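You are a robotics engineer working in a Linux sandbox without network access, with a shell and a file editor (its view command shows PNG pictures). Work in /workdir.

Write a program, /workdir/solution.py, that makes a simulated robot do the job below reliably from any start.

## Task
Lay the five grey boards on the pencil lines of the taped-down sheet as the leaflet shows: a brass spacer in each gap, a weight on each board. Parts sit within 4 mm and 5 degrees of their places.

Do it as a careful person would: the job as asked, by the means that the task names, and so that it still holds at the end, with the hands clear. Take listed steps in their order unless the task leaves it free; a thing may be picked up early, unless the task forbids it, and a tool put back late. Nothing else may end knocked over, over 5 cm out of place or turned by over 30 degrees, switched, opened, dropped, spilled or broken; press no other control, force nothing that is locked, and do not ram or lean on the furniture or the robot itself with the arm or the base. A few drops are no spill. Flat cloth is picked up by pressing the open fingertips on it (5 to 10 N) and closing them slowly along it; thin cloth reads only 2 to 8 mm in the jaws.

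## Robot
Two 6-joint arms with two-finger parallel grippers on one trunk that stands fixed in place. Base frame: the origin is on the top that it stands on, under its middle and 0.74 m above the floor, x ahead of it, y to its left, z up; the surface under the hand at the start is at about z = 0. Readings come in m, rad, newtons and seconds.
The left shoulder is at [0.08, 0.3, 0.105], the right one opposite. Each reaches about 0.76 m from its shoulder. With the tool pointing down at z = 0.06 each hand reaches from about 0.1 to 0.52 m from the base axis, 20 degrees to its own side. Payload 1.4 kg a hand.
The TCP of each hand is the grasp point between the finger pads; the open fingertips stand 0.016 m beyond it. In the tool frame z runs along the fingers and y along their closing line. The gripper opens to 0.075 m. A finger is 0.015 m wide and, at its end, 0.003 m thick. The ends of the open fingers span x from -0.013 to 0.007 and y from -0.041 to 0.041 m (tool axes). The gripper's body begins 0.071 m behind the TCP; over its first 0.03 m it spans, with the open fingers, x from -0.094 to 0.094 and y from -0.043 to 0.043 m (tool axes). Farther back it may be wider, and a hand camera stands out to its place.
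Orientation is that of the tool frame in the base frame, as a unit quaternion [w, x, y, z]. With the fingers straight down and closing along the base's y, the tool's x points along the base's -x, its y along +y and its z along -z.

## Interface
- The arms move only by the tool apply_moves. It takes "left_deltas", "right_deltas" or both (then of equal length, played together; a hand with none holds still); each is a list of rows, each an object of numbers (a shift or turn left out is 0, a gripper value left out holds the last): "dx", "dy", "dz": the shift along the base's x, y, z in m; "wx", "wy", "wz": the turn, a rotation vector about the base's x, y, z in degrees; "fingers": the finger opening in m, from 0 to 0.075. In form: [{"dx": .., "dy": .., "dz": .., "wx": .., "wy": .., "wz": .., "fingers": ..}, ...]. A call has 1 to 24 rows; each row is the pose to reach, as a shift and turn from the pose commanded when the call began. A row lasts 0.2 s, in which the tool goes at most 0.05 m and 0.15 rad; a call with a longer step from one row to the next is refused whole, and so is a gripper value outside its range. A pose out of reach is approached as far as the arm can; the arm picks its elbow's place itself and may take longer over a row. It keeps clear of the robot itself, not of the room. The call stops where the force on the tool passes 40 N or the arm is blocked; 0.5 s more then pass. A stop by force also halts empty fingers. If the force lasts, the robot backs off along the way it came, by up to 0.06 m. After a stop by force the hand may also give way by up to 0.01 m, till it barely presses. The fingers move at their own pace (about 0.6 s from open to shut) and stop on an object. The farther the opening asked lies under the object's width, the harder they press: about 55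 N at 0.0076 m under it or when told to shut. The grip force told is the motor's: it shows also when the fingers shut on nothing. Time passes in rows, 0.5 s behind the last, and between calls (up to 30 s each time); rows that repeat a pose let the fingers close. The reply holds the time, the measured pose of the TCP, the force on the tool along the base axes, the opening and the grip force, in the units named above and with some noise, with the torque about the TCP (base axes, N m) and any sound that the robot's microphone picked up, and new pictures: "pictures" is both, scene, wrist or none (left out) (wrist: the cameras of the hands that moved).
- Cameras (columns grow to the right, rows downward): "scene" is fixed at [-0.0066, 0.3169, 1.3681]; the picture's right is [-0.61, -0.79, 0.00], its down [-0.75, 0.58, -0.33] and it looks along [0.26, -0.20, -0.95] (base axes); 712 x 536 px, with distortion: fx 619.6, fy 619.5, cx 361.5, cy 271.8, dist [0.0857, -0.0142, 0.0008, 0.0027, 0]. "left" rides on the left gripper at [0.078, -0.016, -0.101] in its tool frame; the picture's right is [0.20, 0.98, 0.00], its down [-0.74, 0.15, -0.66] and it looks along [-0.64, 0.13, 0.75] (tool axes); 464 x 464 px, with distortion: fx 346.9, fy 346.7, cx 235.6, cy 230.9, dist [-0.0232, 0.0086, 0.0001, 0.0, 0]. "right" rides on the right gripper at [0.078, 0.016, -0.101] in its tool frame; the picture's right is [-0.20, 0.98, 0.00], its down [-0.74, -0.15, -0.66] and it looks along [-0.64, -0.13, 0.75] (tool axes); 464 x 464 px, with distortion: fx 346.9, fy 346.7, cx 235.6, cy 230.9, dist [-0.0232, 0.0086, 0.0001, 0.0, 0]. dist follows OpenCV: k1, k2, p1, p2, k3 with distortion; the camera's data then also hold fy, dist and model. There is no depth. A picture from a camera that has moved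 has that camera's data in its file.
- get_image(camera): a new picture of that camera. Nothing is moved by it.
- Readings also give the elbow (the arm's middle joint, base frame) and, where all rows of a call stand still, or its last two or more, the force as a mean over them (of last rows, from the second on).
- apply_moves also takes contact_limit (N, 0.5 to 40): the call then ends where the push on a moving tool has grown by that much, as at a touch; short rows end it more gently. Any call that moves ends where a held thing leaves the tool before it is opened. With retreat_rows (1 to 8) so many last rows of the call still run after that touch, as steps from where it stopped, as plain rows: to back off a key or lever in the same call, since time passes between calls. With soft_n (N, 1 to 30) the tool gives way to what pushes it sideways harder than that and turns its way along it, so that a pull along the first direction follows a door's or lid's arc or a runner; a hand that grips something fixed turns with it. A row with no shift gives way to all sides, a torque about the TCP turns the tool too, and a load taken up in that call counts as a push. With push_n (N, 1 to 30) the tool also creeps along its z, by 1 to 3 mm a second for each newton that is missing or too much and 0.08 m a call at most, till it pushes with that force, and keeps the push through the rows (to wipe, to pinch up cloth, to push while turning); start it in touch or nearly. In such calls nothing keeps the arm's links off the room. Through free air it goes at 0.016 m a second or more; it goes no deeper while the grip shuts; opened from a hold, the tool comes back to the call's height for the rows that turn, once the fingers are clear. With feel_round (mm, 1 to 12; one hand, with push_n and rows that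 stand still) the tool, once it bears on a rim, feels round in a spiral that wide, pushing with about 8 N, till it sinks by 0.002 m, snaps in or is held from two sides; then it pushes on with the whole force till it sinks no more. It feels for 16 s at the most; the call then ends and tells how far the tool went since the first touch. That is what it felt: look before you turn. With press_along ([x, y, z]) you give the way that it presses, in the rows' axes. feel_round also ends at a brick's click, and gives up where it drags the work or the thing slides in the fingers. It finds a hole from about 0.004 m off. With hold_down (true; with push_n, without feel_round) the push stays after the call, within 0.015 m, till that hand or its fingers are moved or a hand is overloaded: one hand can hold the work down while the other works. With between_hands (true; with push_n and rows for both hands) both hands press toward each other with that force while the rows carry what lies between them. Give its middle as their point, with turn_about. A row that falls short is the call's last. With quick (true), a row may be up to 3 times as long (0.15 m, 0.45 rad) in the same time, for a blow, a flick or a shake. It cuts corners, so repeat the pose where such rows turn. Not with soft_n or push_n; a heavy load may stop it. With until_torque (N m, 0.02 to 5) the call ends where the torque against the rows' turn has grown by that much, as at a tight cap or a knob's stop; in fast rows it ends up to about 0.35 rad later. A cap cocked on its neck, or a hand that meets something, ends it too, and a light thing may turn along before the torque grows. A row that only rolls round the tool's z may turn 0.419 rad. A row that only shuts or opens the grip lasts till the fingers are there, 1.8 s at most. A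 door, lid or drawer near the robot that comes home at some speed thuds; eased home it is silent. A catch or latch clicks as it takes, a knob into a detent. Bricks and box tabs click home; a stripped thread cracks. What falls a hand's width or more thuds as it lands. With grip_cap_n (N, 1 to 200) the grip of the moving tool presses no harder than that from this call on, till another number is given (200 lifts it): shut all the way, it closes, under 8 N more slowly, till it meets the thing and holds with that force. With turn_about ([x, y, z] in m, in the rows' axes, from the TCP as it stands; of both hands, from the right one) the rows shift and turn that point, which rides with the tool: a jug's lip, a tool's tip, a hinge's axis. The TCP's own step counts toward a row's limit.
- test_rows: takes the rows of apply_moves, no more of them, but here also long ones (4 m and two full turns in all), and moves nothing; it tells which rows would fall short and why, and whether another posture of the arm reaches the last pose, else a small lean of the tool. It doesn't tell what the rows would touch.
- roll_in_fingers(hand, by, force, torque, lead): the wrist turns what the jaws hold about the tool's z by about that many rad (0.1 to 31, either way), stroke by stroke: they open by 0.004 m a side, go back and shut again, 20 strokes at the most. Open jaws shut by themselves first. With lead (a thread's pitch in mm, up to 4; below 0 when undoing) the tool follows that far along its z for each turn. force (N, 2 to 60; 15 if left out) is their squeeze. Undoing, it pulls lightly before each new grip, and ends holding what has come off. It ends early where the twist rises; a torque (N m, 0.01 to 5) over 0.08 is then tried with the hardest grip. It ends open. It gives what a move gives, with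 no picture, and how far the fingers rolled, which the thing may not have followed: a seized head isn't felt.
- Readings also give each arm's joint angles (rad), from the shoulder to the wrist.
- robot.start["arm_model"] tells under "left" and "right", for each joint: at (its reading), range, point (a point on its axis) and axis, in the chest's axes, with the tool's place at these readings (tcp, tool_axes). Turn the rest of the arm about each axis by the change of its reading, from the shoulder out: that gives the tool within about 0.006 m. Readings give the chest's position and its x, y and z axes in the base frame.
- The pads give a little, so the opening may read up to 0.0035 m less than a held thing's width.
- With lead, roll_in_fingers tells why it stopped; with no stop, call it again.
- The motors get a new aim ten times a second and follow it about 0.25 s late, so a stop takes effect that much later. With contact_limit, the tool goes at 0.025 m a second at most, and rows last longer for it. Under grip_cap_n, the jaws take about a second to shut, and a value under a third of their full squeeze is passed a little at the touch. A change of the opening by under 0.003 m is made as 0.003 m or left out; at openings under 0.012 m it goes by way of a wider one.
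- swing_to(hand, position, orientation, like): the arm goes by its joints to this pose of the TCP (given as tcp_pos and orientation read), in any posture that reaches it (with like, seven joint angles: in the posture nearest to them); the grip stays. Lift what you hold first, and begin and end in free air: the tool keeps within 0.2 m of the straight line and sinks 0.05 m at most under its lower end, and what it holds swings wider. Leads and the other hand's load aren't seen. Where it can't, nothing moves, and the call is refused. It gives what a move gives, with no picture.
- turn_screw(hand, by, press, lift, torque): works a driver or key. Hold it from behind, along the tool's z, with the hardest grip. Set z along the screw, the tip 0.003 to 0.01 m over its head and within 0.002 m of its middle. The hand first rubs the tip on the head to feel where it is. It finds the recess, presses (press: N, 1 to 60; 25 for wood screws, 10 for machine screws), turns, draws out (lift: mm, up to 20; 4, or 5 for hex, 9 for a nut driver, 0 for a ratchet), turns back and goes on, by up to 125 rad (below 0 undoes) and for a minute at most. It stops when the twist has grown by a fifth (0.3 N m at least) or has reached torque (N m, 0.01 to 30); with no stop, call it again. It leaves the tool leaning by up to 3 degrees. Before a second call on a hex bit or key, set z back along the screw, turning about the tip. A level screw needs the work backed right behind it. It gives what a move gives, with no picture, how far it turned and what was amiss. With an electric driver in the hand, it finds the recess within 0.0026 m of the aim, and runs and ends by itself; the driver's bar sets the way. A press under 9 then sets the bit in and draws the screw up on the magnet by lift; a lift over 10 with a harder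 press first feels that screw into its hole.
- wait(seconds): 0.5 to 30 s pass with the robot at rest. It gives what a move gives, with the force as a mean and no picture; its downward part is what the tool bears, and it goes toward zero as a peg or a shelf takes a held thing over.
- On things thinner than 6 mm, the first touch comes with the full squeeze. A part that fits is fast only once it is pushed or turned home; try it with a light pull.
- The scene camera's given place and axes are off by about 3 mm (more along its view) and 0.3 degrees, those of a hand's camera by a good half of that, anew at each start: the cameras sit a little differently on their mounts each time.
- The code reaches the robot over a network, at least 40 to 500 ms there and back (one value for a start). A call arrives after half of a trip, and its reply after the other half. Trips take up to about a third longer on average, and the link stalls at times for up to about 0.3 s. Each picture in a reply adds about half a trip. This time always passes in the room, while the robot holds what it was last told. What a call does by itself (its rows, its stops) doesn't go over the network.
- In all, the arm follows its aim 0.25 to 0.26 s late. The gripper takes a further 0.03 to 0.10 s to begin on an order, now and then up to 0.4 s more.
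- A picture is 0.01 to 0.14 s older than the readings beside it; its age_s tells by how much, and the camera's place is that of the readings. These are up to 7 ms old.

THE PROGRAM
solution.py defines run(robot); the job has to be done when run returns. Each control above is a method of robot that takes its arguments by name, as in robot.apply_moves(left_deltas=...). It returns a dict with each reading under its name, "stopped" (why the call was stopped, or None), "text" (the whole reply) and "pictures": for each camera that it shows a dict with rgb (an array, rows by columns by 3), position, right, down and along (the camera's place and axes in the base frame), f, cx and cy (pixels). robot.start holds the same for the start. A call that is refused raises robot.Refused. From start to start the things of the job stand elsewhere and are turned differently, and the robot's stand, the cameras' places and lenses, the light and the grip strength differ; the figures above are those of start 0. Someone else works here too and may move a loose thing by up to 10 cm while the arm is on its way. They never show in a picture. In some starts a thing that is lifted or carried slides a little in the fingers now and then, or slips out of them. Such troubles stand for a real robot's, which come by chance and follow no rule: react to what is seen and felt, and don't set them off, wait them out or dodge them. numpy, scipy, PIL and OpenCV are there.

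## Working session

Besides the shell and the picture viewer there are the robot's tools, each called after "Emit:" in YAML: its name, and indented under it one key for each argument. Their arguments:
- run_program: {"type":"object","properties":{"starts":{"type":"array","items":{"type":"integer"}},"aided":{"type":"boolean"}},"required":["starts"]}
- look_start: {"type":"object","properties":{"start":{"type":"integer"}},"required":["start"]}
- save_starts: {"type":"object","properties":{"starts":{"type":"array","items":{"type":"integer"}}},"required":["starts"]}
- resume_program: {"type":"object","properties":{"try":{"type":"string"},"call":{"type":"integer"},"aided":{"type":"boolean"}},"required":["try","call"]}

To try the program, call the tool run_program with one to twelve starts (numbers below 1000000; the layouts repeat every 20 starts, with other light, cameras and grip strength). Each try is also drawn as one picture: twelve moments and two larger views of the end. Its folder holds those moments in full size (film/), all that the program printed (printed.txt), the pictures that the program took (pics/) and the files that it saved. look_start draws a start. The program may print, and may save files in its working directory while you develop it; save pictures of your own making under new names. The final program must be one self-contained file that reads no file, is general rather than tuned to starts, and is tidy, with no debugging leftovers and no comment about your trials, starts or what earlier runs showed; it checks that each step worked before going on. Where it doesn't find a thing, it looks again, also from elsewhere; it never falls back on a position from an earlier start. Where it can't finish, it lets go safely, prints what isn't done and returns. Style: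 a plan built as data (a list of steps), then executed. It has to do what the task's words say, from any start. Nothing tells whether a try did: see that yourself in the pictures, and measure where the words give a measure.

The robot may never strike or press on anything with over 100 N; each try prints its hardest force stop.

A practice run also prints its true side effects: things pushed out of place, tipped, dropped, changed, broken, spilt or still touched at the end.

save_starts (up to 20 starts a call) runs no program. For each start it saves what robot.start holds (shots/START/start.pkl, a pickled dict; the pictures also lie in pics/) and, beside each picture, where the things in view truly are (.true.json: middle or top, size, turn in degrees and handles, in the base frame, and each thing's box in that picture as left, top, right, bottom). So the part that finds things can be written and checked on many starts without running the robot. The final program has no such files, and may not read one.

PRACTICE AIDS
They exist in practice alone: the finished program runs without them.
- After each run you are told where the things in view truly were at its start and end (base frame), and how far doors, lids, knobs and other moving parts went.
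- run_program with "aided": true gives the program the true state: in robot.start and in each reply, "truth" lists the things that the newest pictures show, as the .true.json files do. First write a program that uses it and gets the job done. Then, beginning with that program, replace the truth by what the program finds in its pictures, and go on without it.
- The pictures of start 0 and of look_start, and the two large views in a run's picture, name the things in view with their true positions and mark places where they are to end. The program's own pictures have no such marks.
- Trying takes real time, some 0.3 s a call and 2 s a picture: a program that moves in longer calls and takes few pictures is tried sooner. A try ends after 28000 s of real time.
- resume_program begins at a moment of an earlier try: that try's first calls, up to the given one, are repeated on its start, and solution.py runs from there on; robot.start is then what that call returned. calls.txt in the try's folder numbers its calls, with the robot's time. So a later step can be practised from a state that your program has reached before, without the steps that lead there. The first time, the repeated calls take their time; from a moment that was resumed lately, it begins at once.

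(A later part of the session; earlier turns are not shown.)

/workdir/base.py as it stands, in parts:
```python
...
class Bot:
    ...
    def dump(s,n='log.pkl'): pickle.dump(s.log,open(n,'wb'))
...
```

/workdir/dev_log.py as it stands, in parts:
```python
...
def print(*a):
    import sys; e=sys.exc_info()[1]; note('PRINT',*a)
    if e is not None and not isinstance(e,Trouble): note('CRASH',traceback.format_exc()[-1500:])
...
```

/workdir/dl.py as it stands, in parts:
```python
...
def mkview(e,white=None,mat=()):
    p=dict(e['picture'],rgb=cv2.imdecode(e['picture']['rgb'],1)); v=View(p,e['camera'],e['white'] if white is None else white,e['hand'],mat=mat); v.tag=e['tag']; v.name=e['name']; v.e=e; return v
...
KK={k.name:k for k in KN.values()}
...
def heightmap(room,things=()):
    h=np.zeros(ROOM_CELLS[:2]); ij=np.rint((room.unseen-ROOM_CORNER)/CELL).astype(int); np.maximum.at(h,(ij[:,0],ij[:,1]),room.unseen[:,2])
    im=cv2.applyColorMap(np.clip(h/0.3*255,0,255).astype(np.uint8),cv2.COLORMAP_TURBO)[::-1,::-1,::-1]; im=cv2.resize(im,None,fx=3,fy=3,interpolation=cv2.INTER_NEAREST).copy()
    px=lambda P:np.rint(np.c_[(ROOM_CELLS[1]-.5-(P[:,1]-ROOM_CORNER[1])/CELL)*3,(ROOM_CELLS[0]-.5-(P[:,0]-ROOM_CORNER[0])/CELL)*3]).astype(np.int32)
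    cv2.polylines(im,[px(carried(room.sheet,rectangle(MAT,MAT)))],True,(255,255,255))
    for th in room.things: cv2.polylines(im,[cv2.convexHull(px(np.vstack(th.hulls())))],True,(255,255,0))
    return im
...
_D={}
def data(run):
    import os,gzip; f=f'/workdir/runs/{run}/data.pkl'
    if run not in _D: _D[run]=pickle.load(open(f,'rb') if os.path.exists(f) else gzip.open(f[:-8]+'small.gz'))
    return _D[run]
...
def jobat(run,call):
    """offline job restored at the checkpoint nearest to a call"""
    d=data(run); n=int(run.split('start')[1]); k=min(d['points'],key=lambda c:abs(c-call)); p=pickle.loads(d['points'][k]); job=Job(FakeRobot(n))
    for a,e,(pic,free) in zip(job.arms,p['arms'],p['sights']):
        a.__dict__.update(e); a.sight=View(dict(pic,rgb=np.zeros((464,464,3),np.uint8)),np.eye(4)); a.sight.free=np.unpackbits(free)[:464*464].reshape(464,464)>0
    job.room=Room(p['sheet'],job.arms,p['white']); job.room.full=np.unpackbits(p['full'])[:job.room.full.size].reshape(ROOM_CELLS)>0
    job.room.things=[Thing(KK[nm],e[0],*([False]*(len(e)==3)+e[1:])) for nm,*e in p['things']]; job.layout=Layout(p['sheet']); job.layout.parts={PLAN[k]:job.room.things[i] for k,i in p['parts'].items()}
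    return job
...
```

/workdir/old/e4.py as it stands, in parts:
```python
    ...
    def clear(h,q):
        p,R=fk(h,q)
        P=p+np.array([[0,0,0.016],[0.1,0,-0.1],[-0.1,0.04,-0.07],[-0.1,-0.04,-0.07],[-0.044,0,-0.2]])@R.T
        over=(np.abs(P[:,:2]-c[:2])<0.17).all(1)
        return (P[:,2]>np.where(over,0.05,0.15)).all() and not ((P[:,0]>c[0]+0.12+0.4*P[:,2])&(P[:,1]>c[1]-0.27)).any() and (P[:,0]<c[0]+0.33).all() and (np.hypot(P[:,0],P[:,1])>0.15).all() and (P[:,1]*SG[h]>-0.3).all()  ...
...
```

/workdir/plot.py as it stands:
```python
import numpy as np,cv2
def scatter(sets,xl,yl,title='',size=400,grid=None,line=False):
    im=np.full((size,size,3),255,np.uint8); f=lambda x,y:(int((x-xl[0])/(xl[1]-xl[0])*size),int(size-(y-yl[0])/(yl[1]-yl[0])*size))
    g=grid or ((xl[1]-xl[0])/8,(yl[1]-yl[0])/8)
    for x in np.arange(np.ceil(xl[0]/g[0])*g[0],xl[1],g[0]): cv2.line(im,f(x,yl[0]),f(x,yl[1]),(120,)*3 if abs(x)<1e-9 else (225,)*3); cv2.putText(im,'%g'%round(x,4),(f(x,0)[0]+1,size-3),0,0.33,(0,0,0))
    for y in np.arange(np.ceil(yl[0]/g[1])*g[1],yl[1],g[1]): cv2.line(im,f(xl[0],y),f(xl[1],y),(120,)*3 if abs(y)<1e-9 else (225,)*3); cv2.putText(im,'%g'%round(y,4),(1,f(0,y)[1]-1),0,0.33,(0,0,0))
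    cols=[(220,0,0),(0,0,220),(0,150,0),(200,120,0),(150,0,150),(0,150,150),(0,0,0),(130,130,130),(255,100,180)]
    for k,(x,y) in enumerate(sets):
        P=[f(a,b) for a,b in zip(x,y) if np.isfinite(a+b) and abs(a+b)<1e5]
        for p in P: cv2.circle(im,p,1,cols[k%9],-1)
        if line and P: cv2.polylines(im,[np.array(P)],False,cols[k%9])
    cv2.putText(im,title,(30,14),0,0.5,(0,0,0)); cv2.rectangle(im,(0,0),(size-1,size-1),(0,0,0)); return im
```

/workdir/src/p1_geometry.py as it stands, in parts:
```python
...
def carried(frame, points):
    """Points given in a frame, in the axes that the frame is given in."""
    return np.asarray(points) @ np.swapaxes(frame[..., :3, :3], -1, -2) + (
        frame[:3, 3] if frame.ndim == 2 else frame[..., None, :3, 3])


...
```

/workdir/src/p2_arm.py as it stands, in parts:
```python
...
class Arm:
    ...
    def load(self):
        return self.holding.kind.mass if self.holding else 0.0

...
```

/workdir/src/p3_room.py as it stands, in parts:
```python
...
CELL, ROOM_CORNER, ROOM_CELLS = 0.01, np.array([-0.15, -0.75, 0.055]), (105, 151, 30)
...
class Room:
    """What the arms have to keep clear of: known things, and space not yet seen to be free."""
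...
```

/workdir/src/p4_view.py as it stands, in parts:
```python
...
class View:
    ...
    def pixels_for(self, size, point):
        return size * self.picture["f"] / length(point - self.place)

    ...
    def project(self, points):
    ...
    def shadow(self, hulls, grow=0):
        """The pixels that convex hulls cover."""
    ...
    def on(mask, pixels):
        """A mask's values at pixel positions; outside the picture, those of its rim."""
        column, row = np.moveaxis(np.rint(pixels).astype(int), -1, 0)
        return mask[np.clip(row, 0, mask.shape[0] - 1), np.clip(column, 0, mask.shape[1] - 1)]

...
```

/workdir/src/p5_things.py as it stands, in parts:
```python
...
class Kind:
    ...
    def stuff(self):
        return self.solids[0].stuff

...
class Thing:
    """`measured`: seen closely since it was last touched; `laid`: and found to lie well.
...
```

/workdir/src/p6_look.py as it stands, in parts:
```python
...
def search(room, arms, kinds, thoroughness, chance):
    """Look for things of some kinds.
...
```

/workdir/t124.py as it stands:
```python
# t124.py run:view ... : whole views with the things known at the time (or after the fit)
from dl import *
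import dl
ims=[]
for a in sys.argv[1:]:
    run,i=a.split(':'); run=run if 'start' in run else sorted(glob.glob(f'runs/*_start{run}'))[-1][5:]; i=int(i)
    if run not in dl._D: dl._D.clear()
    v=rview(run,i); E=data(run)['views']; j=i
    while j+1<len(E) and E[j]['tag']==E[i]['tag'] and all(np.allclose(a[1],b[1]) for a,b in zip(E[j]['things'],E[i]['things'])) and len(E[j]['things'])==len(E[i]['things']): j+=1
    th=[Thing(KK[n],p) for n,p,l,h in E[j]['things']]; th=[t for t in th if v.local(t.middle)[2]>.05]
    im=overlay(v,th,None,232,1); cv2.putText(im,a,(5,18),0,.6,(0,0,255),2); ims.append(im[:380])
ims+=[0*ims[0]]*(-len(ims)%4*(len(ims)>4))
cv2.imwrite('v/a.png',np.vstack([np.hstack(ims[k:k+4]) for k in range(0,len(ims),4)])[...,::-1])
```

View /workdir/runs/047_start256/film.png

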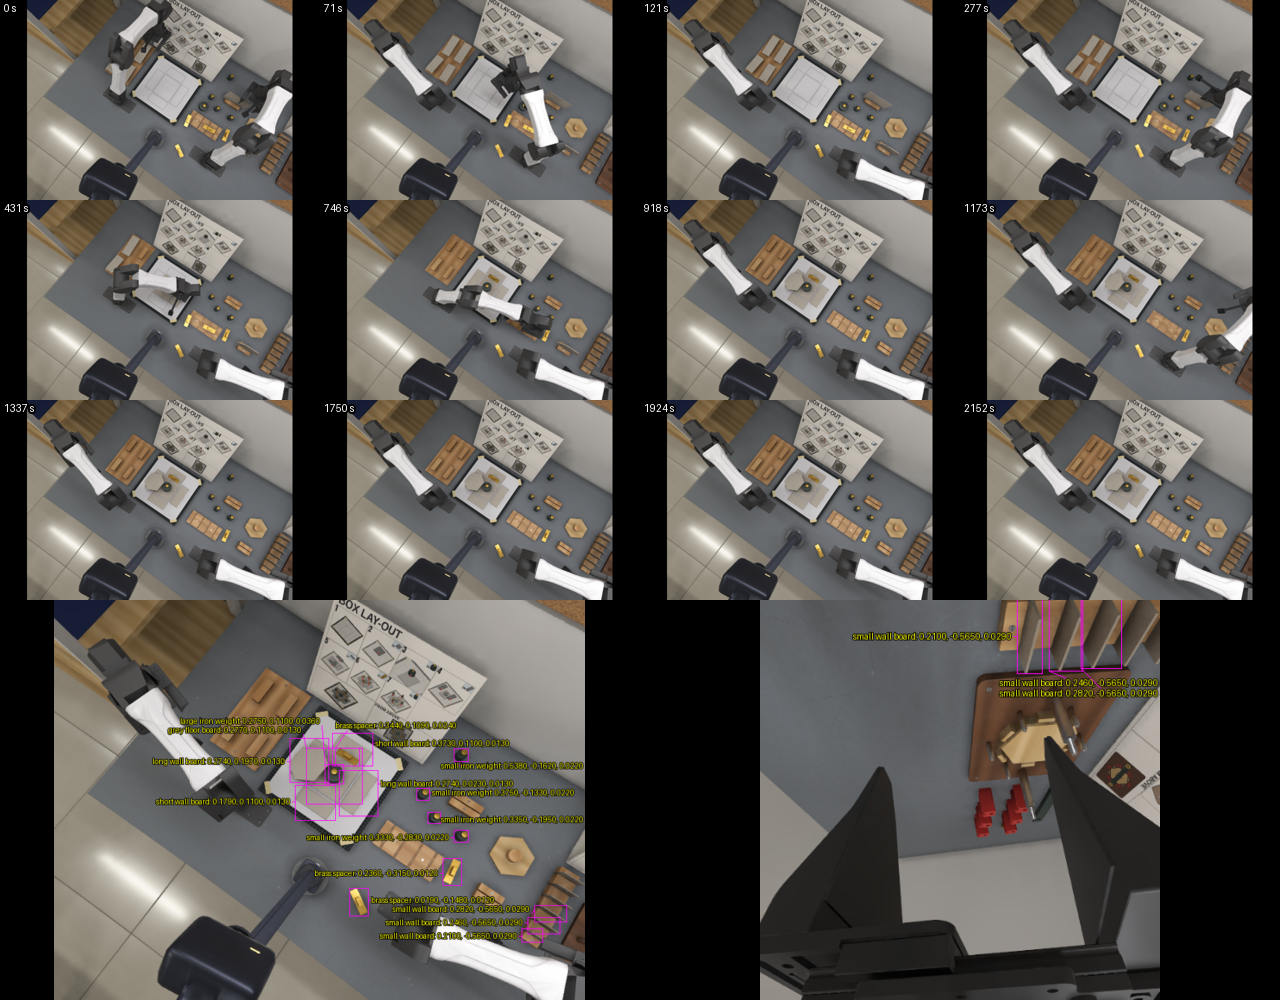

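```bash
cd /workdir && export OMP_NUM_THREADS=1 && sed -n 250,420p src/p5_things.py; python t124.py 047_start256:110 047_start256:111 047_start256:112 047_start256:113; cp v/a.png v/b.png; cat > t172.py <<'E'
from dl import *
import gzip,dl
ims=[]
for a in sys.argv[1:]:
    run,call=a.split(':'); dl._D[run]=pickle.load(gzip.open(f'runs/{run}/small.gz')); job=jobat(run,int(call)); im=heightmap(job.room)
    p=carried(job.room.sheet,np.array([[-.045,-.535-.06,0],[-.045,-.535+.06,0]])); px=np.rint(np.c_[(ROOM_CELLS[1]-.5-(p[:,1]-ROOM_CORNER[1])/CELL)*3,(ROOM_CELLS[0]-.5-(p[:,0]-ROOM_CORNER[0])/CELL)*3]).astype(np.int32)
    cv2.polylines(im,[px],False,(255,0,255)); ims.append(im)
ims+=[ims[0]*0]*(-len(ims)%4)
cv2.imwrite('v/a.png',np.vstack([np.hstack(ims[i:i+4]) for i in range(0,len(ims),4)])[...,::-1])
E
python t172.py 047_start256:341 040_start216:341 038_start257:341 047_start266:341 047_start254:341 047_start259:341 047_start269:341 046_start238:341
```

```text
        tries.append((borne + favour, thing, borne))
    return max(tries, key=lambda entry: entry[0])[1:]


def identify(room, family, spot, views):
    """The thing of a family that best explains the views near a spot, and how well it does."""
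    span = 0.012 if family[0].stuff != "card" else 0.036
    base = spot * [1, 1, 0] + room.ground(spot) * Z
    shifts = pose(place=base + grid(*[np.linspace(-span, span, 7)] * 2, [0]))
    yaws = pose(about(Z, np.arange(0, 360, 15) * DEG))
    tries = []
    for kind in family:
        rests = kind.rests[1:] if kind.stuff == "card" and base[2] else kind.rests
        for rank, rest in enumerate(rests):
            turns = yaws[:1 if kind.solids[0].round else 12] if rest[2, 2] > 0.999 else yaws
            frames = shifts[:, None] @ turns @ rest
            shares = covered(views, kind, carried(frames, kind.core))
            shares -= length(frames[..., :2, 3] - spot[:2])
            if kind.stuff == "card":
                shares -= 0.7 * covered(views, kind, carried(frames, 1.5 * kind.core))
            for column in np.argsort(-shares.max(0))[:2]:
                guess = Thing(kind, frames[shares[:, column].argmax(), column])
                frame, borne = fit(guess, views, rest_spread(guess))
                tries.append((frame, borne - 0.03 * (rank > 0)))
    return likest(family, max(tries, key=lambda entry: entry[1])[0], views, room.things)


def identify_fallen(room, family, spot, views):
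    """Likewise for a wall that lies anyhow; it has to explain card that nothing known explains."""
    bare = [view.past(room.things) for view in views]
    places = spot * [1, 1, 0] + grid(*[np.linspace(-0.066, 0.066, 12)] * 2, [0])
    grounds = np.unique(room.ground(places))
    yaws, tries = pose(about(Z, np.arange(0, 360, 15) * DEG)), []
    for kind, (lean, height), ground in itertools.product(family, WALL_LEANS, grounds):
        rest = resting(kind.solids, turn(lean), ground + height)
        frames = shift(places)[:, None] @ yaws[:24 if lean.any() else 12] @ rest
        cores = carried(frames, kind.core)
        shares = (covered(views, kind, cores) + covered(bare, kind, cores)
                  - covered(bare, kind, carried(frames, 1.5 * kind.core)))
        for column in np.argsort(-shares.max(0))[:2]:
            guess = Thing(kind, frames[shares[:, column].argmax(), column], fallen=True)
            guess.pose, borne = fit(guess, views, rest_spread(guess))
            new = covered(bare, kind, carried(guess.pose, kind.core)) > 0.15 * len(views)
            tries.append((guess, borne * new - 0.15 / len(views)))
    return max(tries, key=lambda entry: entry[1])


def detect(room, family, views, spots, method=identify):
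    """Add to the room the things of a family that views show near some spots."""
    kind = family[0]
    xs, ys = (np.arange(column.min() - 0.04, column.max() + 0.04, 0.004) for column in spots.T[:2])
    points = grid(xs, ys, [0]).reshape(len(xs), len(ys), 3)
    wanted = KDTree(spots).query(points)[0] < 0.045
    points[..., 2] = room.ground(points) + carried(kind.rests[0], kind.core.mean(0))[2]
    votes, voters = np.zeros(points.shape[:2]), np.full(points.shape[:2], 3.0)
    for view in views:
        view = view.past([thing for thing in room.things
                          if thing.kind.stuff == kind.stuff or not thing.flat])
        pixels = view.project(points)
        say = view.on(view.free, pixels) / length(points - view.place) ** 2
        votes += say * view.on(view.stuff[kind.stuff], pixels)
        voters += say
    votes = wanted * ndimage.gaussian_filter(votes / voters, 3 if kind.stuff == "card" else 1.2)
    for _ in range(16):
        peak = np.unravel_index(votes.argmax(), votes.shape)
        if votes[peak] < 0.3:
            break
        spot = points[peak]
        votes[length(points - spot) < (0.045 if kind.stuff == "card" else 0.022)] = 0
        near = [view for view in views if view.shows(spot, view.stuff[kind.stuff])]
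        near = best_views(room, near, Thing(kind, shift(spot * [1, 1, 0]) @ kind.rests[0]))
        if not near:
            continue
        thing, borne = method(room, family, spot, near)
        if borne < (0.6 if kind.stuff == "card" else 0.52):
            continue
        near = best_views(room, views, thing) or near
        if fit(thing, near, rest_spread(thing))[1] > 0.35 and admit(room, thing):
            for solid in thing.kind.solids:
                votes[solid.distance(carried(inverse(thing.pose), points)) < 0.012] = 0


def detect_at_places(room, views, least):
    """Add to the room the things that lie near their places, if views bear them out so well."""
    for guess in reversed(room.places):
        taken = any(overlap(guess, thing) > 0.3 for thing in room.things)
        if not taken and (near := best_views(room, views, guess)):
            frame, borne = fit(guess, near, rest_spread(guess, 0.002) / 2)
            if borne > least and covered(near, guess.kind, carried(frame, guess.kind.core)) > 0.3:
                admit(room, Thing(guess.kind, frame))


def detect_floor(room, views, spots):
    """Seek the floor board on the sheet; this comes first, for its halves look like walls."""
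    on_sheet = [thing for thing in room.things if room.ground(thing.middle)]
    if room.ground(spots).any() and lacking(FLOOR, on_sheet):
        doubtful = [thing for thing in on_sheet if thing.kind in WALLS and not thing.laid]
        room.things = [thing for thing in room.things if thing not in doubtful]
        detect(room, [FLOOR], views, spots[room.ground(spots) > 0])


def overlap(thing, other):
    """The share of a thing that lies in another one, or close by it if they are of one stuff."""
    core = carried(inverse(other.pose) @ thing.pose, thing.kind.core)
    away = np.min([solid.distance(core) for solid in other.kind.solids], axis=0)
    return (away < (0.008 if thing.kind.stuff == other.kind.stuff else 0)).mean()


def admit(room, thing):
    """Add a thing to the room if it can be where it seems to be; tells whether it can.

    A fallen wall may lie on other boards. A loose one that it wholly covers is that wall itself.
    """
    x, y, z = carried(inverse(room.sheet), thing.middle)
    rivals = [other for other in room.things if not thing.fallen or other.kind.stuff != "card"]
    beyond = x < TABLE_NEAR + z or y > TABLE_LEFT - 0.02
    if beyond or any(overlap(thing, other) > 0.3 for other in rivals):
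        return False
    room.things = [other for other in room.things if other.laid or overlap(other, thing) < 0.9]
    room.things.append(thing)
    return True


def take_stock(room, views, spots):
    """Bring the room's things up to date with views of the region round some spots.

    A laid part that seems to have moved is only marked, to be measured closely.
    """
    for thing in list(room.things):
        near, others = best_views(room, views, thing), set(room.things) - {thing}
        if not near or length(spots - thing.middle * [1, 1, 0]).min() > 0.04:
            continue
        frame, borne = fit(thing, near, rest_spread(thing, 0.002) / 2, 0.008)
        if thing.laid:
            corners = thing.kind.solids[0].corners * (not thing.kind.solids[0].round)
            moved = length((carried(frame, corners) - carried(thing.pose, corners))[:, :2]).max()
            thing.laid = thing.measured = borne > 0.45 and moved < 1.8 * MM
        elif borne < 0.5 or (thing.kind in WALLS
                             and likest(WALLS, frame, near, others)[0].kind is not thing.kind):
            room.things.remove(thing)
        else:
            thing.pose, thing.measured = frame, False
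    detect_at_places(room, views, 0.65)
    detect_floor(room, views, spots)
    for family in 2 * FAMILIES:  # what is found at first explains what hides the rest
        detect(room, family, views, spots)
    detect_at_places(room, views, 0.52)
    if missing := [kind for kind in WALLS if lacking(kind, room.things)]:
        detect(room, missing, views, spots, identify_fallen)
    for thing in room.things:
        local = carried(inverse(thing.pose), room.unseen)
        room.clear_away(thing.kind.solids[0].distance(local) < 0.035)
    for view in views:
        carve(room, view)


def carve(room, view):
    """Mark as free the space through which a view shows the table or something low on it."""
    parts = view.stuff["wood"] | view.stuff["brass"] | view.stuff["iron"]
    parts = ndimage.binary_dilation(parts, iterations=3)
    hulls = [hull for thing in room.things for hull in thing.hulls() if hull[:, 2].max() < 0.06]
    low = view.stuff["table"] | parts | view.shadow(room.mat + hulls, 4)
    low = (cv2.medianBlur(low.astype(np.uint8), 3) > 0) & view.free
    cells = room.unseen
    inside = view.on(ndimage.distance_transform_edt(low), view.project(cells))
    room.clear_away(inside > view.pixels_for(0.005 + view.doubt, cells))
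```

View /workdir/v/a.png

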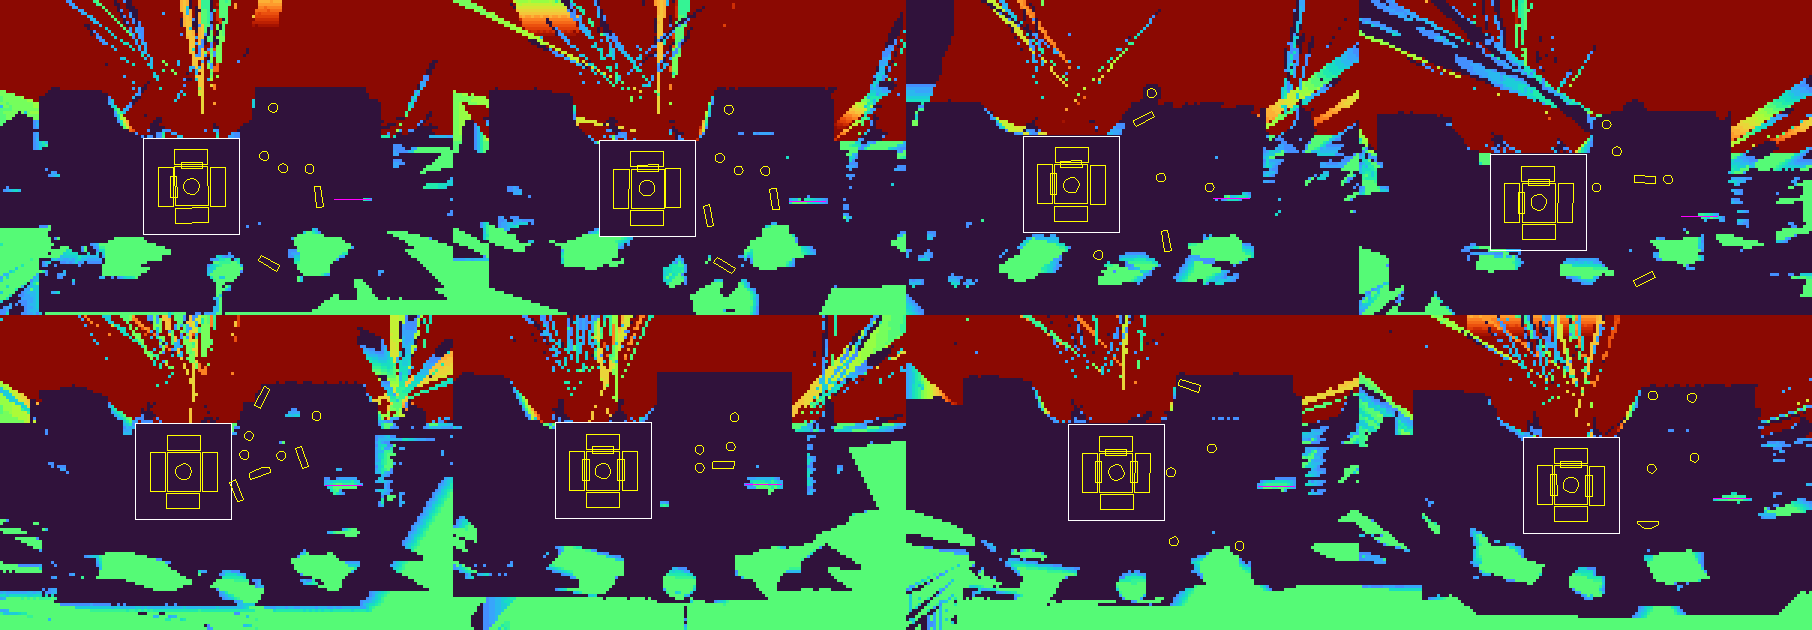

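View /workdir/v/b.png

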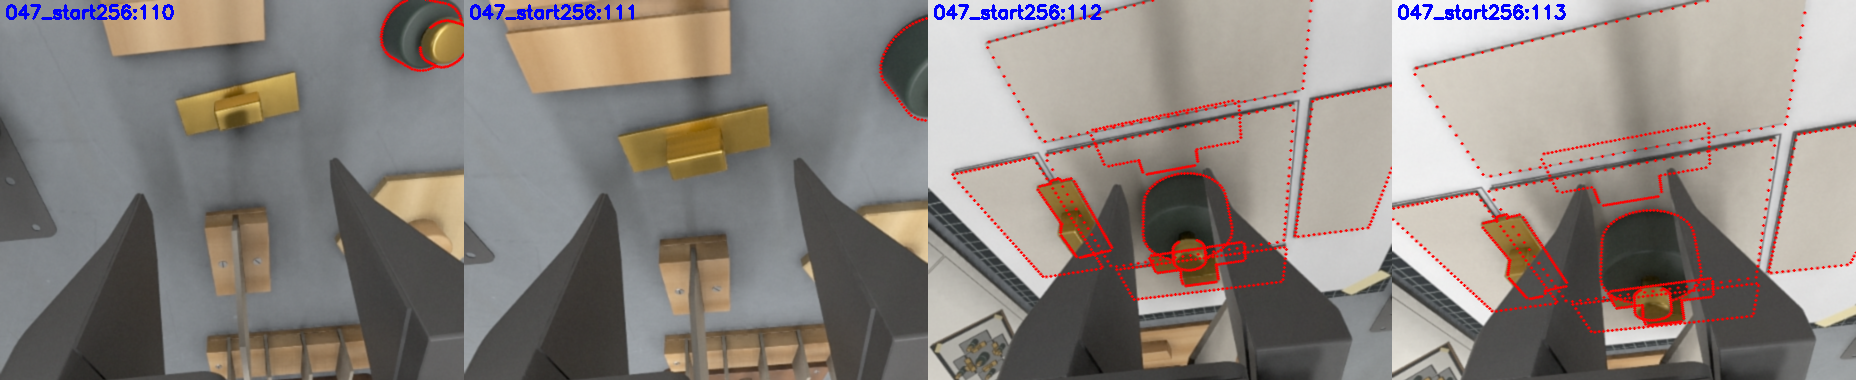

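```bash
cd /workdir && export OMP_NUM_THREADS=1 && cat > t173.py <<'E'
import glob,re
from collections import Counter,defaultdict
W=defaultdict(Counter)
for f in sorted(glob.glob('runs/0[2-9]*/events.txt')):
    for l in open(f):
        m=re.search(r'MOVE (.*?) \[.*?\] (\w+) .* w ([\d.]+)',l)
        if m: k=m[1],m[3]
        if 'picked, width' in l: W[k][round(float(l.split()[-1])*1e3)]+=1
for k,v in W.items(): print(k,sorted(v.items()))
E
python t173.py; cat > t174.py <<'E'
# per-cell votes for the whole run
from dl import *
import dl,os,multiprocessing as mp
def one(run):
    d=data(run); E=d['views']; job=jobat(run,0); room=Room(d['sheet'],job.arms); cells=room.unseen; idx=np.argwhere(room.full); keep=(cells[:,2]<.13)&(cells[:,0]<.76)&(cells[:,0]>-.1)&(abs(cells[:,1])<.7); cells,idx=cells[keep],idx[keep]; out=[]
    first=max(i for i,e in enumerate(E) if e['tag']=='calibrate')+1
    for i in range(first,min(len(E),110 if run.endswith('256') else 200)):
        e=E[i]
        if e['name']!='scene' and e['tag']!='look_round': continue
        nxt=next((x for x in E[i:] if x['name']!='scene' and x['tag']!='look_round'),E[-1]); things=[Thing(KK[n],p) for n,p,*_ in (e if e['name']=='scene' else nxt)['things']]
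        view=mkview(e,mat=room.mat*(e['name']!='scene')); view.doubt=.005 if e['name']=='scene' else .002
        parts=ndimage.binary_dilation(view.stuff["wood"]|view.stuff["brass"]|view.stuff["iron"],iterations=3)
        hulls=[h for t in things for h in t.hulls() if h[:,2].max()<.06]
        low=view.stuff["table"]|parts|view.shadow(room.mat+hulls,4); low=(cv2.medianBlur(low.astype(np.uint8),3)>0)&view.free
        px=view.project(cells); th=view.on(ndimage.distance_transform_edt(low),px)>view.pixels_for(.005+view.doubt,cells)
        out.append((i,e['name'],np.packbits(th),np.packbits(view.on(view.free&~low,px)),np.packbits(view.on(view.free&~low&view.stuff['card'],px))))
    r=dict(run=run,idx=idx.astype(np.int16),votes=out,sheet=d['sheet'],things=[(t.kind.name,t.pose) for t in job.room.things]); dl._D.clear(); return r
runs=[r for r in sorted(os.listdir('runs')) if r[:3] in('037','038','040','043','046','047') and os.path.exists(f'runs/{r}/data.pkl')]
with mp.Pool(2) as p: R=p.map(one,runs,1)
pickle.dump(R,open('votes.pkl','wb')); print(len(R))
E
time python t174.py
```

```text
('floor board', '0.0023') [(2, 95), (75, 2)]
('large weight', '0.018') [(17, 96)]
('long wall', '0.05') [(11, 1), (49, 127), (50, 90), (74, 1)]
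('short wall', '0.05') [(49, 68), (50, 135)]
('spacer', '0.012') [(11, 65), (12, 214), (74, 2), (75, 4)]
('spacer', '0.026') [(25, 59), (26, 79), (33, 1), (74, 3), (75, 1)]
('small weight', '0.018') [(17, 328), (18, 1)]
('spacer', '0.004') [(4, 7)]
('spacer', '0.02') [(11, 1), (27, 1)]
('small weight', '0.0294') [(29, 1)]
48
real	1m8.928s
user	2m6.923s
sys	0m2.209s
```

```bash
cd /workdir && wc -l src/*.py && cat src/p3_room.py
```

```text
   117 src/p1_geometry.py
   281 src/p2_arm.py
   245 src/p3_room.py
   310 src/p4_view.py
   417 src/p5_things.py
   212 src/p6_look.py
   248 src/p7_plan.py
   230 src/p8_handle.py
   348 src/p9_job.py
  2408 total
# ---------------------------------------------------------------- shapes

@dataclass
class Solid:
    """An upright box or cylinder in a thing's frame; `size` is x, y (or diameter) and height."""
    size: tuple
    bottom: float = 0.0
    round: bool = False
    stuff: str = ""
    bevel: float = 0.0

    @cached_property
    def corners(self):
        x, y, height = self.size
        ring = (about(Z, np.arange(24) * 15 * DEG) @ X * x / 2 if self.round
                else grid([-x / 2, x / 2], [-y / 2, y / 2], [0]))
        return np.vstack([ring + self.bottom * Z, ring + (self.bottom + height) * Z])

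    @cached_property
    def kernel(self):
        """The corners of what is left when the surface is taken off as deep as the bevel."""
        size = np.array(self.size) - 2 * self.bevel
        return Solid(size, self.bottom + self.bevel, self.round).corners

    def distance(self, points):
        beyond = np.abs(points - (self.bottom + self.size[2] / 2) * Z) - np.array(self.size) / 2
        if self.round:
            beyond[..., :2] = (length(points[..., :2]) - self.size[0] / 2)[..., None] - [0, 1]
        return length(np.maximum(beyond, 0)) + np.minimum(beyond.max(-1), 0)


# Cross-sections of a finger: tool z, inner and outer face (from the pad), back and front edge.
FINGER = np.array([[16, 0, 3.2, -7.5, 6.5], [-13, 0.5, 8.5, -25, 6.5],
                   [-50, 3, 27, -68, 6], [-66, 4, 28, -88, 6]]) * MM
# Balls round the rest of the left hand, which the right one mirrors: tool x, y, z and radius.
HAND_BALLS = np.vstack([
    grid([-0.079, -0.056, -0.032, -0.009], np.linspace(-0.035, 0.035, 4), [-0.083], [0.016]),
    grid([-0.044], [0], [-0.115, -0.145, -0.175], [0.036]),
    [[0.02, 0, -0.112, 0.02], [0.05, -0.008, -0.112, 0.02], [0.083, -0.018, -0.108, 0.024]]])


def fingertips(tool, width):
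    """The corners of the two fingertips."""
    outer = width / 2 + FINGER[0, 2]
    return carried(tool, grid(FINGER[0, 3:], [-outer, outer], FINGER[0, :1]))


def finger_hulls(width):
    """Corners of convex pieces that make up the two fingers."""
    for sign in (-1, 1):
        sections = [grid([back, front], sign * (width / 2 + np.array([inner, outer])), [z])
                    for z, inner, outer, back, front in FINGER]
        yield from (np.vstack(pair) for pair in zip(sections, sections[1:]))


def hand_balls(side, width, stations=(16, 7, -3, -13, -25, -37, -50, -66)):
    """Balls (x, y, z, radius) on the hand; the farther from the tips, the more margin."""
    balls = [HAND_BALLS * [1, side, 1, 1]]
    for z in np.array(stations) * MM:
        inner, outer, back, front = (np.interp(-z, -FINGER[:, 0], c) for c in FINGER.T[1:])
        across = np.linspace(back, front, int((front - back) / 0.016) + 2)
        faces = width / 2 + np.array([inner, outer])
        balls.append(grid(across, np.r_[-faces, faces], [z], [0.04 * (FINGER[0, 0] - z)]))
    return np.vstack(balls)


def own_gap(arm, joints, balls):
    """How far balls on a hand keep from the shoulder and the upper arm that carry it."""
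    tools, places, _ = forward(arm.side, joints)
    points, shoulder, elbow = carried(tools, balls[:, :3]), places[:, None, 1], places[:, None, 2]
    away = np.minimum(from_segment(points, shoulder, elbow) - 0.032,
                      length(points - shoulder) - 0.045)
    return (away - balls[:, 3]).min(1)


def balls_on(hulls):
    """Points (x, y, z, 0) on the corners of hulls and midway between them."""
    corners = [hull[::len(hull) // 16 + 1] for hull in hulls]
    points = np.vstack([(hull[:, None] + hull)[np.triu_indices(len(hull))] / 2 for hull in corners])
    cells = np.unique(np.rint(points / 0.012), axis=0, return_index=True)[1]
    return np.c_[points[cells], np.zeros(len(cells))]


# ---------------------------------------------------------------- the room

SHEET_HEIGHT, PAPER, MAT = 0.012, 0.29, 0.32
MAT_BLOCK = Solid((MAT, MAT, 0.1), -0.1)
# The table's edges as seen from the sheet; walls and shelves may stand at the far and left ones.
TABLE_NEAR, TABLE_FAR, TABLE_LEFT = -0.44, 0.375, 0.55
WALL_BLOCK = Solid((2, 2, 2), -1)
STAND_POST = Solid((0.08, 0.08, 1.4), round=True)
ARM_BASE = [Solid((0.1, 0.1, 0.14), round=True), Solid((0.085, 0.205, 0.035))]
CELL, ROOM_CORNER, ROOM_CELLS = 0.01, np.array([-0.15, -0.75, 0.055]), (105, 151, 30)
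LOW_CLUTTER, TALL_CLUTTER = 0.13, 0.3
FIXTURES = 0.04  # holders and racks up to this high may stand anywhere on the table
TOUCH = 1000


class Room:
    """What the arms have to keep clear of: known things, and space not yet seen to be free."""

    def __init__(self, sheet, arms, white=None):
        self.sheet, self.things = sheet, []
        self.mat = [carried(sheet, rectangle(MAT, MAT))]  # its hull
        self.places = []  # things as they are to lie in the end
        self.snags = np.zeros((0, 3))  # where the fingers have failed to take hold
        self.white = white  # the paper's colour in the scene camera's pictures
        self.fixed = [(sheet, MAT_BLOCK), (np.eye(4), STAND_POST)]
        self.fixed += [(sheet @ shift(TABLE_FAR + 1, 0, 0), WALL_BLOCK),
                       (sheet @ shift(0, TABLE_LEFT + 1.02, 0), WALL_BLOCK)]
        self.fixed += [(arm.foot, solid) for arm in arms for solid in ARM_BASE]
        cells = ROOM_CORNER + CELL * grid(*map(np.arange, ROOM_CELLS))
        beyond = carried(inverse(sheet), cells)[:, 0] > MAT / 2
        low = cells[:, 2] < np.where(beyond, TALL_CLUTTER, LOW_CLUTTER)
        self.full = (low & (self.ground(cells) == 0)).reshape(ROOM_CELLS)

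    def ground(self, points):
        """The height of the table or the sheet under points."""
        local = carried(inverse(self.sheet), points)
        return SHEET_HEIGHT * (np.abs(local[..., :2]).max(-1) < MAT / 2)

    def clear_away(self, free):
        """Take cells out of the unseen space, and with them all that would float above them."""
        self.full[self.full] = ~free
        self.full = np.logical_and.accumulate(self.full, axis=2)
        self.__dict__.pop("depth", None)

    @property
    def unseen(self):
        return ROOM_CORNER + CELL * np.argwhere(self.full)

    @cached_property
    def depth(self):
        """How deep each cell lies in unseen space (below zero: how far from it)."""
        return CELL * np.where(self.full, ndimage.distance_transform_edt(self.full) - 0.5,
                               0.5 - ndimage.distance_transform_edt(~self.full))

    def clearance(self, points, ignore=None):
        """How far points keep from the table and from all that is known."""
        solids = self.fixed + [(thing.pose, solid) for thing in self.things
                               if thing is not ignore for solid in thing.kind.solids]
        least = points[..., 2].copy()
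        low, high = points.min(-2), points.max(-2)
        for frame, solid in solids:
            place = frame[:3, 3]
            near = length(place - np.clip(place, low, high)) < length(solid.size) + 0.06
            away = solid.distance(carried(inverse(frame), points[near]))
            least[near] = np.minimum(least[near], away)
        return least

    def intrusion(self, points, radii):
        """How far sets of balls reach into unseen space, with a margin."""
        cells = np.moveaxis((points - ROOM_CORNER) / CELL, -1, 0)
        depth = ndimage.map_coordinates(self.depth, cells, order=1, mode="nearest")
        under = np.maximum(ROOM_CORNER[2] - 0.03 - points[..., 2], 0)
        return np.maximum(depth - under + radii + 0.006, 0).max(-1)

    def risk(self, arm, joints, width, load=(), ignore=None, margin=0.02, floor=0.0):
        """A cost for each of some postures; it is over TOUCH where the arm would touch."""
        balls = np.vstack([hand_balls(arm.side, width), *load])
        tools, places, axes = forward(arm.side, arm.true_joints(joints, 0.0, arm.errors))
        places = carried(arm.stand(arm.errors), places)
        elbow, knuckle, wrist = (places[:, None, i] for i in (2, 3, 4))
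        links = np.hstack([knuckle + np.linspace(0, 1, 6)[:, None] * (elbow - knuckle),
                           wrist + 0.07 * arm.side * axes[:, None, 4]])
        points = np.hstack([carried(arm.stand(arm.errors) @ tools, balls[:, :3]), links])
        depths, radii = np.vstack([balls[:, 2:], [[-1, 0.04]] * 7]).T
        other_arm = carried(arm.foot, forward(arm.side, rest_posture(arm))[1][1:3]) * [1, -1, 1]
        berths = radii + np.where(depths < -0.15, 0.075, 0.05)
        other_gap = (from_segment(points, *other_arm) - berths).min(1)
        away, tips = self.clearance(points, ignore) - radii, depths > -0.02
        gaps = np.stack([away[:, tips].min(1) / (0.4 * margin), away[:, ~tips].min(1) / margin,
                         np.minimum(own_gap(arm, joints, balls) / 0.04, other_gap / 0.05)])
        lowest = np.maximum(floor, FIXTURES * (depths < -0.045) * (self.ground(points) == 0))
        lowness = np.maximum(lowest + radii - points[..., 2], 0).max(1)
        inward = 0.135 - length((wrist[:, 0] - arm.foot[:3, 3])[:, :2])  # there it errs the most
        return ([20, 20, 40] @ np.clip(1 - gaps, 0, 2) ** 2 + TOUCH * (gaps.min(0) < 0)
                + 1000 * (self.intrusion(points, radii) + lowness) + 200 * inward.clip(0))


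# ---------------------------------------------------------------- ways through the room

TUCKED = np.array([-32, 114, 84, 90, 0]) * DEG  # drawn in like this, an arm swings past the post


def raised(arm, joints, rise):
    """A posture above this one; the tool tilts and draws in or out as far as the arm demands."""
    tool = arm.tool_at(joints)
    out = unit((tool[:3, 3] - arm.foot[:3, 3]) * [1, 1, 0])
    tilt, back = grid(np.arange(0, 61, 6) * DEG, np.arange(-4, 8) * 0.02).T
    steps = np.hstack([np.outer(tilt, np.cross(out, Z)), rise * Z - np.outer(back, out)])
    postures, slack = arm.solve(nudged(tool, steps))
    cramp = np.maximum(0.02 - own_gap(arm, postures, hand_balls(arm.side, arm.width)), 0)
    costs = tilt + 8 * np.abs(back) + 40 * cramp + 100 * (slack < 0.05)
    return postures[costs.argmin()] if slack.max() > 0.05 else joints


def best_way(room, arm, goal, width):
    """The lowest clear path of joint readings to a posture, and its cost."""
    load = balls_on(arm.holding.hulls(inverse(arm.tool))) if arm.holding else ()
    ends = np.array([arm.joints, goal])
    heights = arm.tool_at(ends)[:, 2, 3]

    def risk(joints):
        return room.risk(arm, joints, width, load, arm.holding, floor=0.05)

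    at_ends, options = risk(ends), []
    for level in (0, 0.085, 0.115, 0.15, 0.2, 0.26, 0.33):
        if level and level <= heights.min():
            continue
        above = [raised(arm, joints, level - height) if level > height else joints
                 for joints, height in zip(ends, heights)]
        for detour in ([], [rest_posture(arm, 20 * DEG)], [[end[0], *TUCKED] for end in ends]):
            corners = np.array([ends[0], above[0], *detour, above[1], goal])
            samples = np.vstack([np.linspace(a, b, int(np.abs(b - a).max() / 0.04) + 2)
                                 for a, b in zip(corners, corners[1:])])
            risks = risk(samples)
            excused = at_ends * np.exp(-(length(samples[:, None] - ends) / 0.25) ** 4)
            excess = np.maximum(risks - excused.max(1), 0).max()
            steps = length(np.diff(corners, axis=0))
            cost = excess + risks.mean() + 10 * level + 5 * len(detour)
            options.append((cost, corners[1:][steps > 0]))
            if excess < 5:
                break
        if options[-1][0] < 10 * level + 1:
            break
    return min(options, key=lambda option: option[0])


def travel(room, arm, goal, fingers=None):
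    cost, path = best_way(room, arm, goal, max(arm.width, fingers or 0))
    if cost > 0.9 * TOUCH:
        raise NoWay(f"the {arm.name} arm has no clear way")
    if len(path):
        arm.trim = arm.trim / 2
        arm.follow(path, fingers=fingers)


def rest_posture(arm, bearing=75 * DEG):
    """The arm drawn in, with the hand high and turned out to its own side."""
    outward = about(Z, bearing * arm.side)
    tool = pose(outward @ about(Y, -25 * DEG) @ DOWN, outward @ [0.2, 0, 0.23])
    return backward(arm.side, tool)[0]
```

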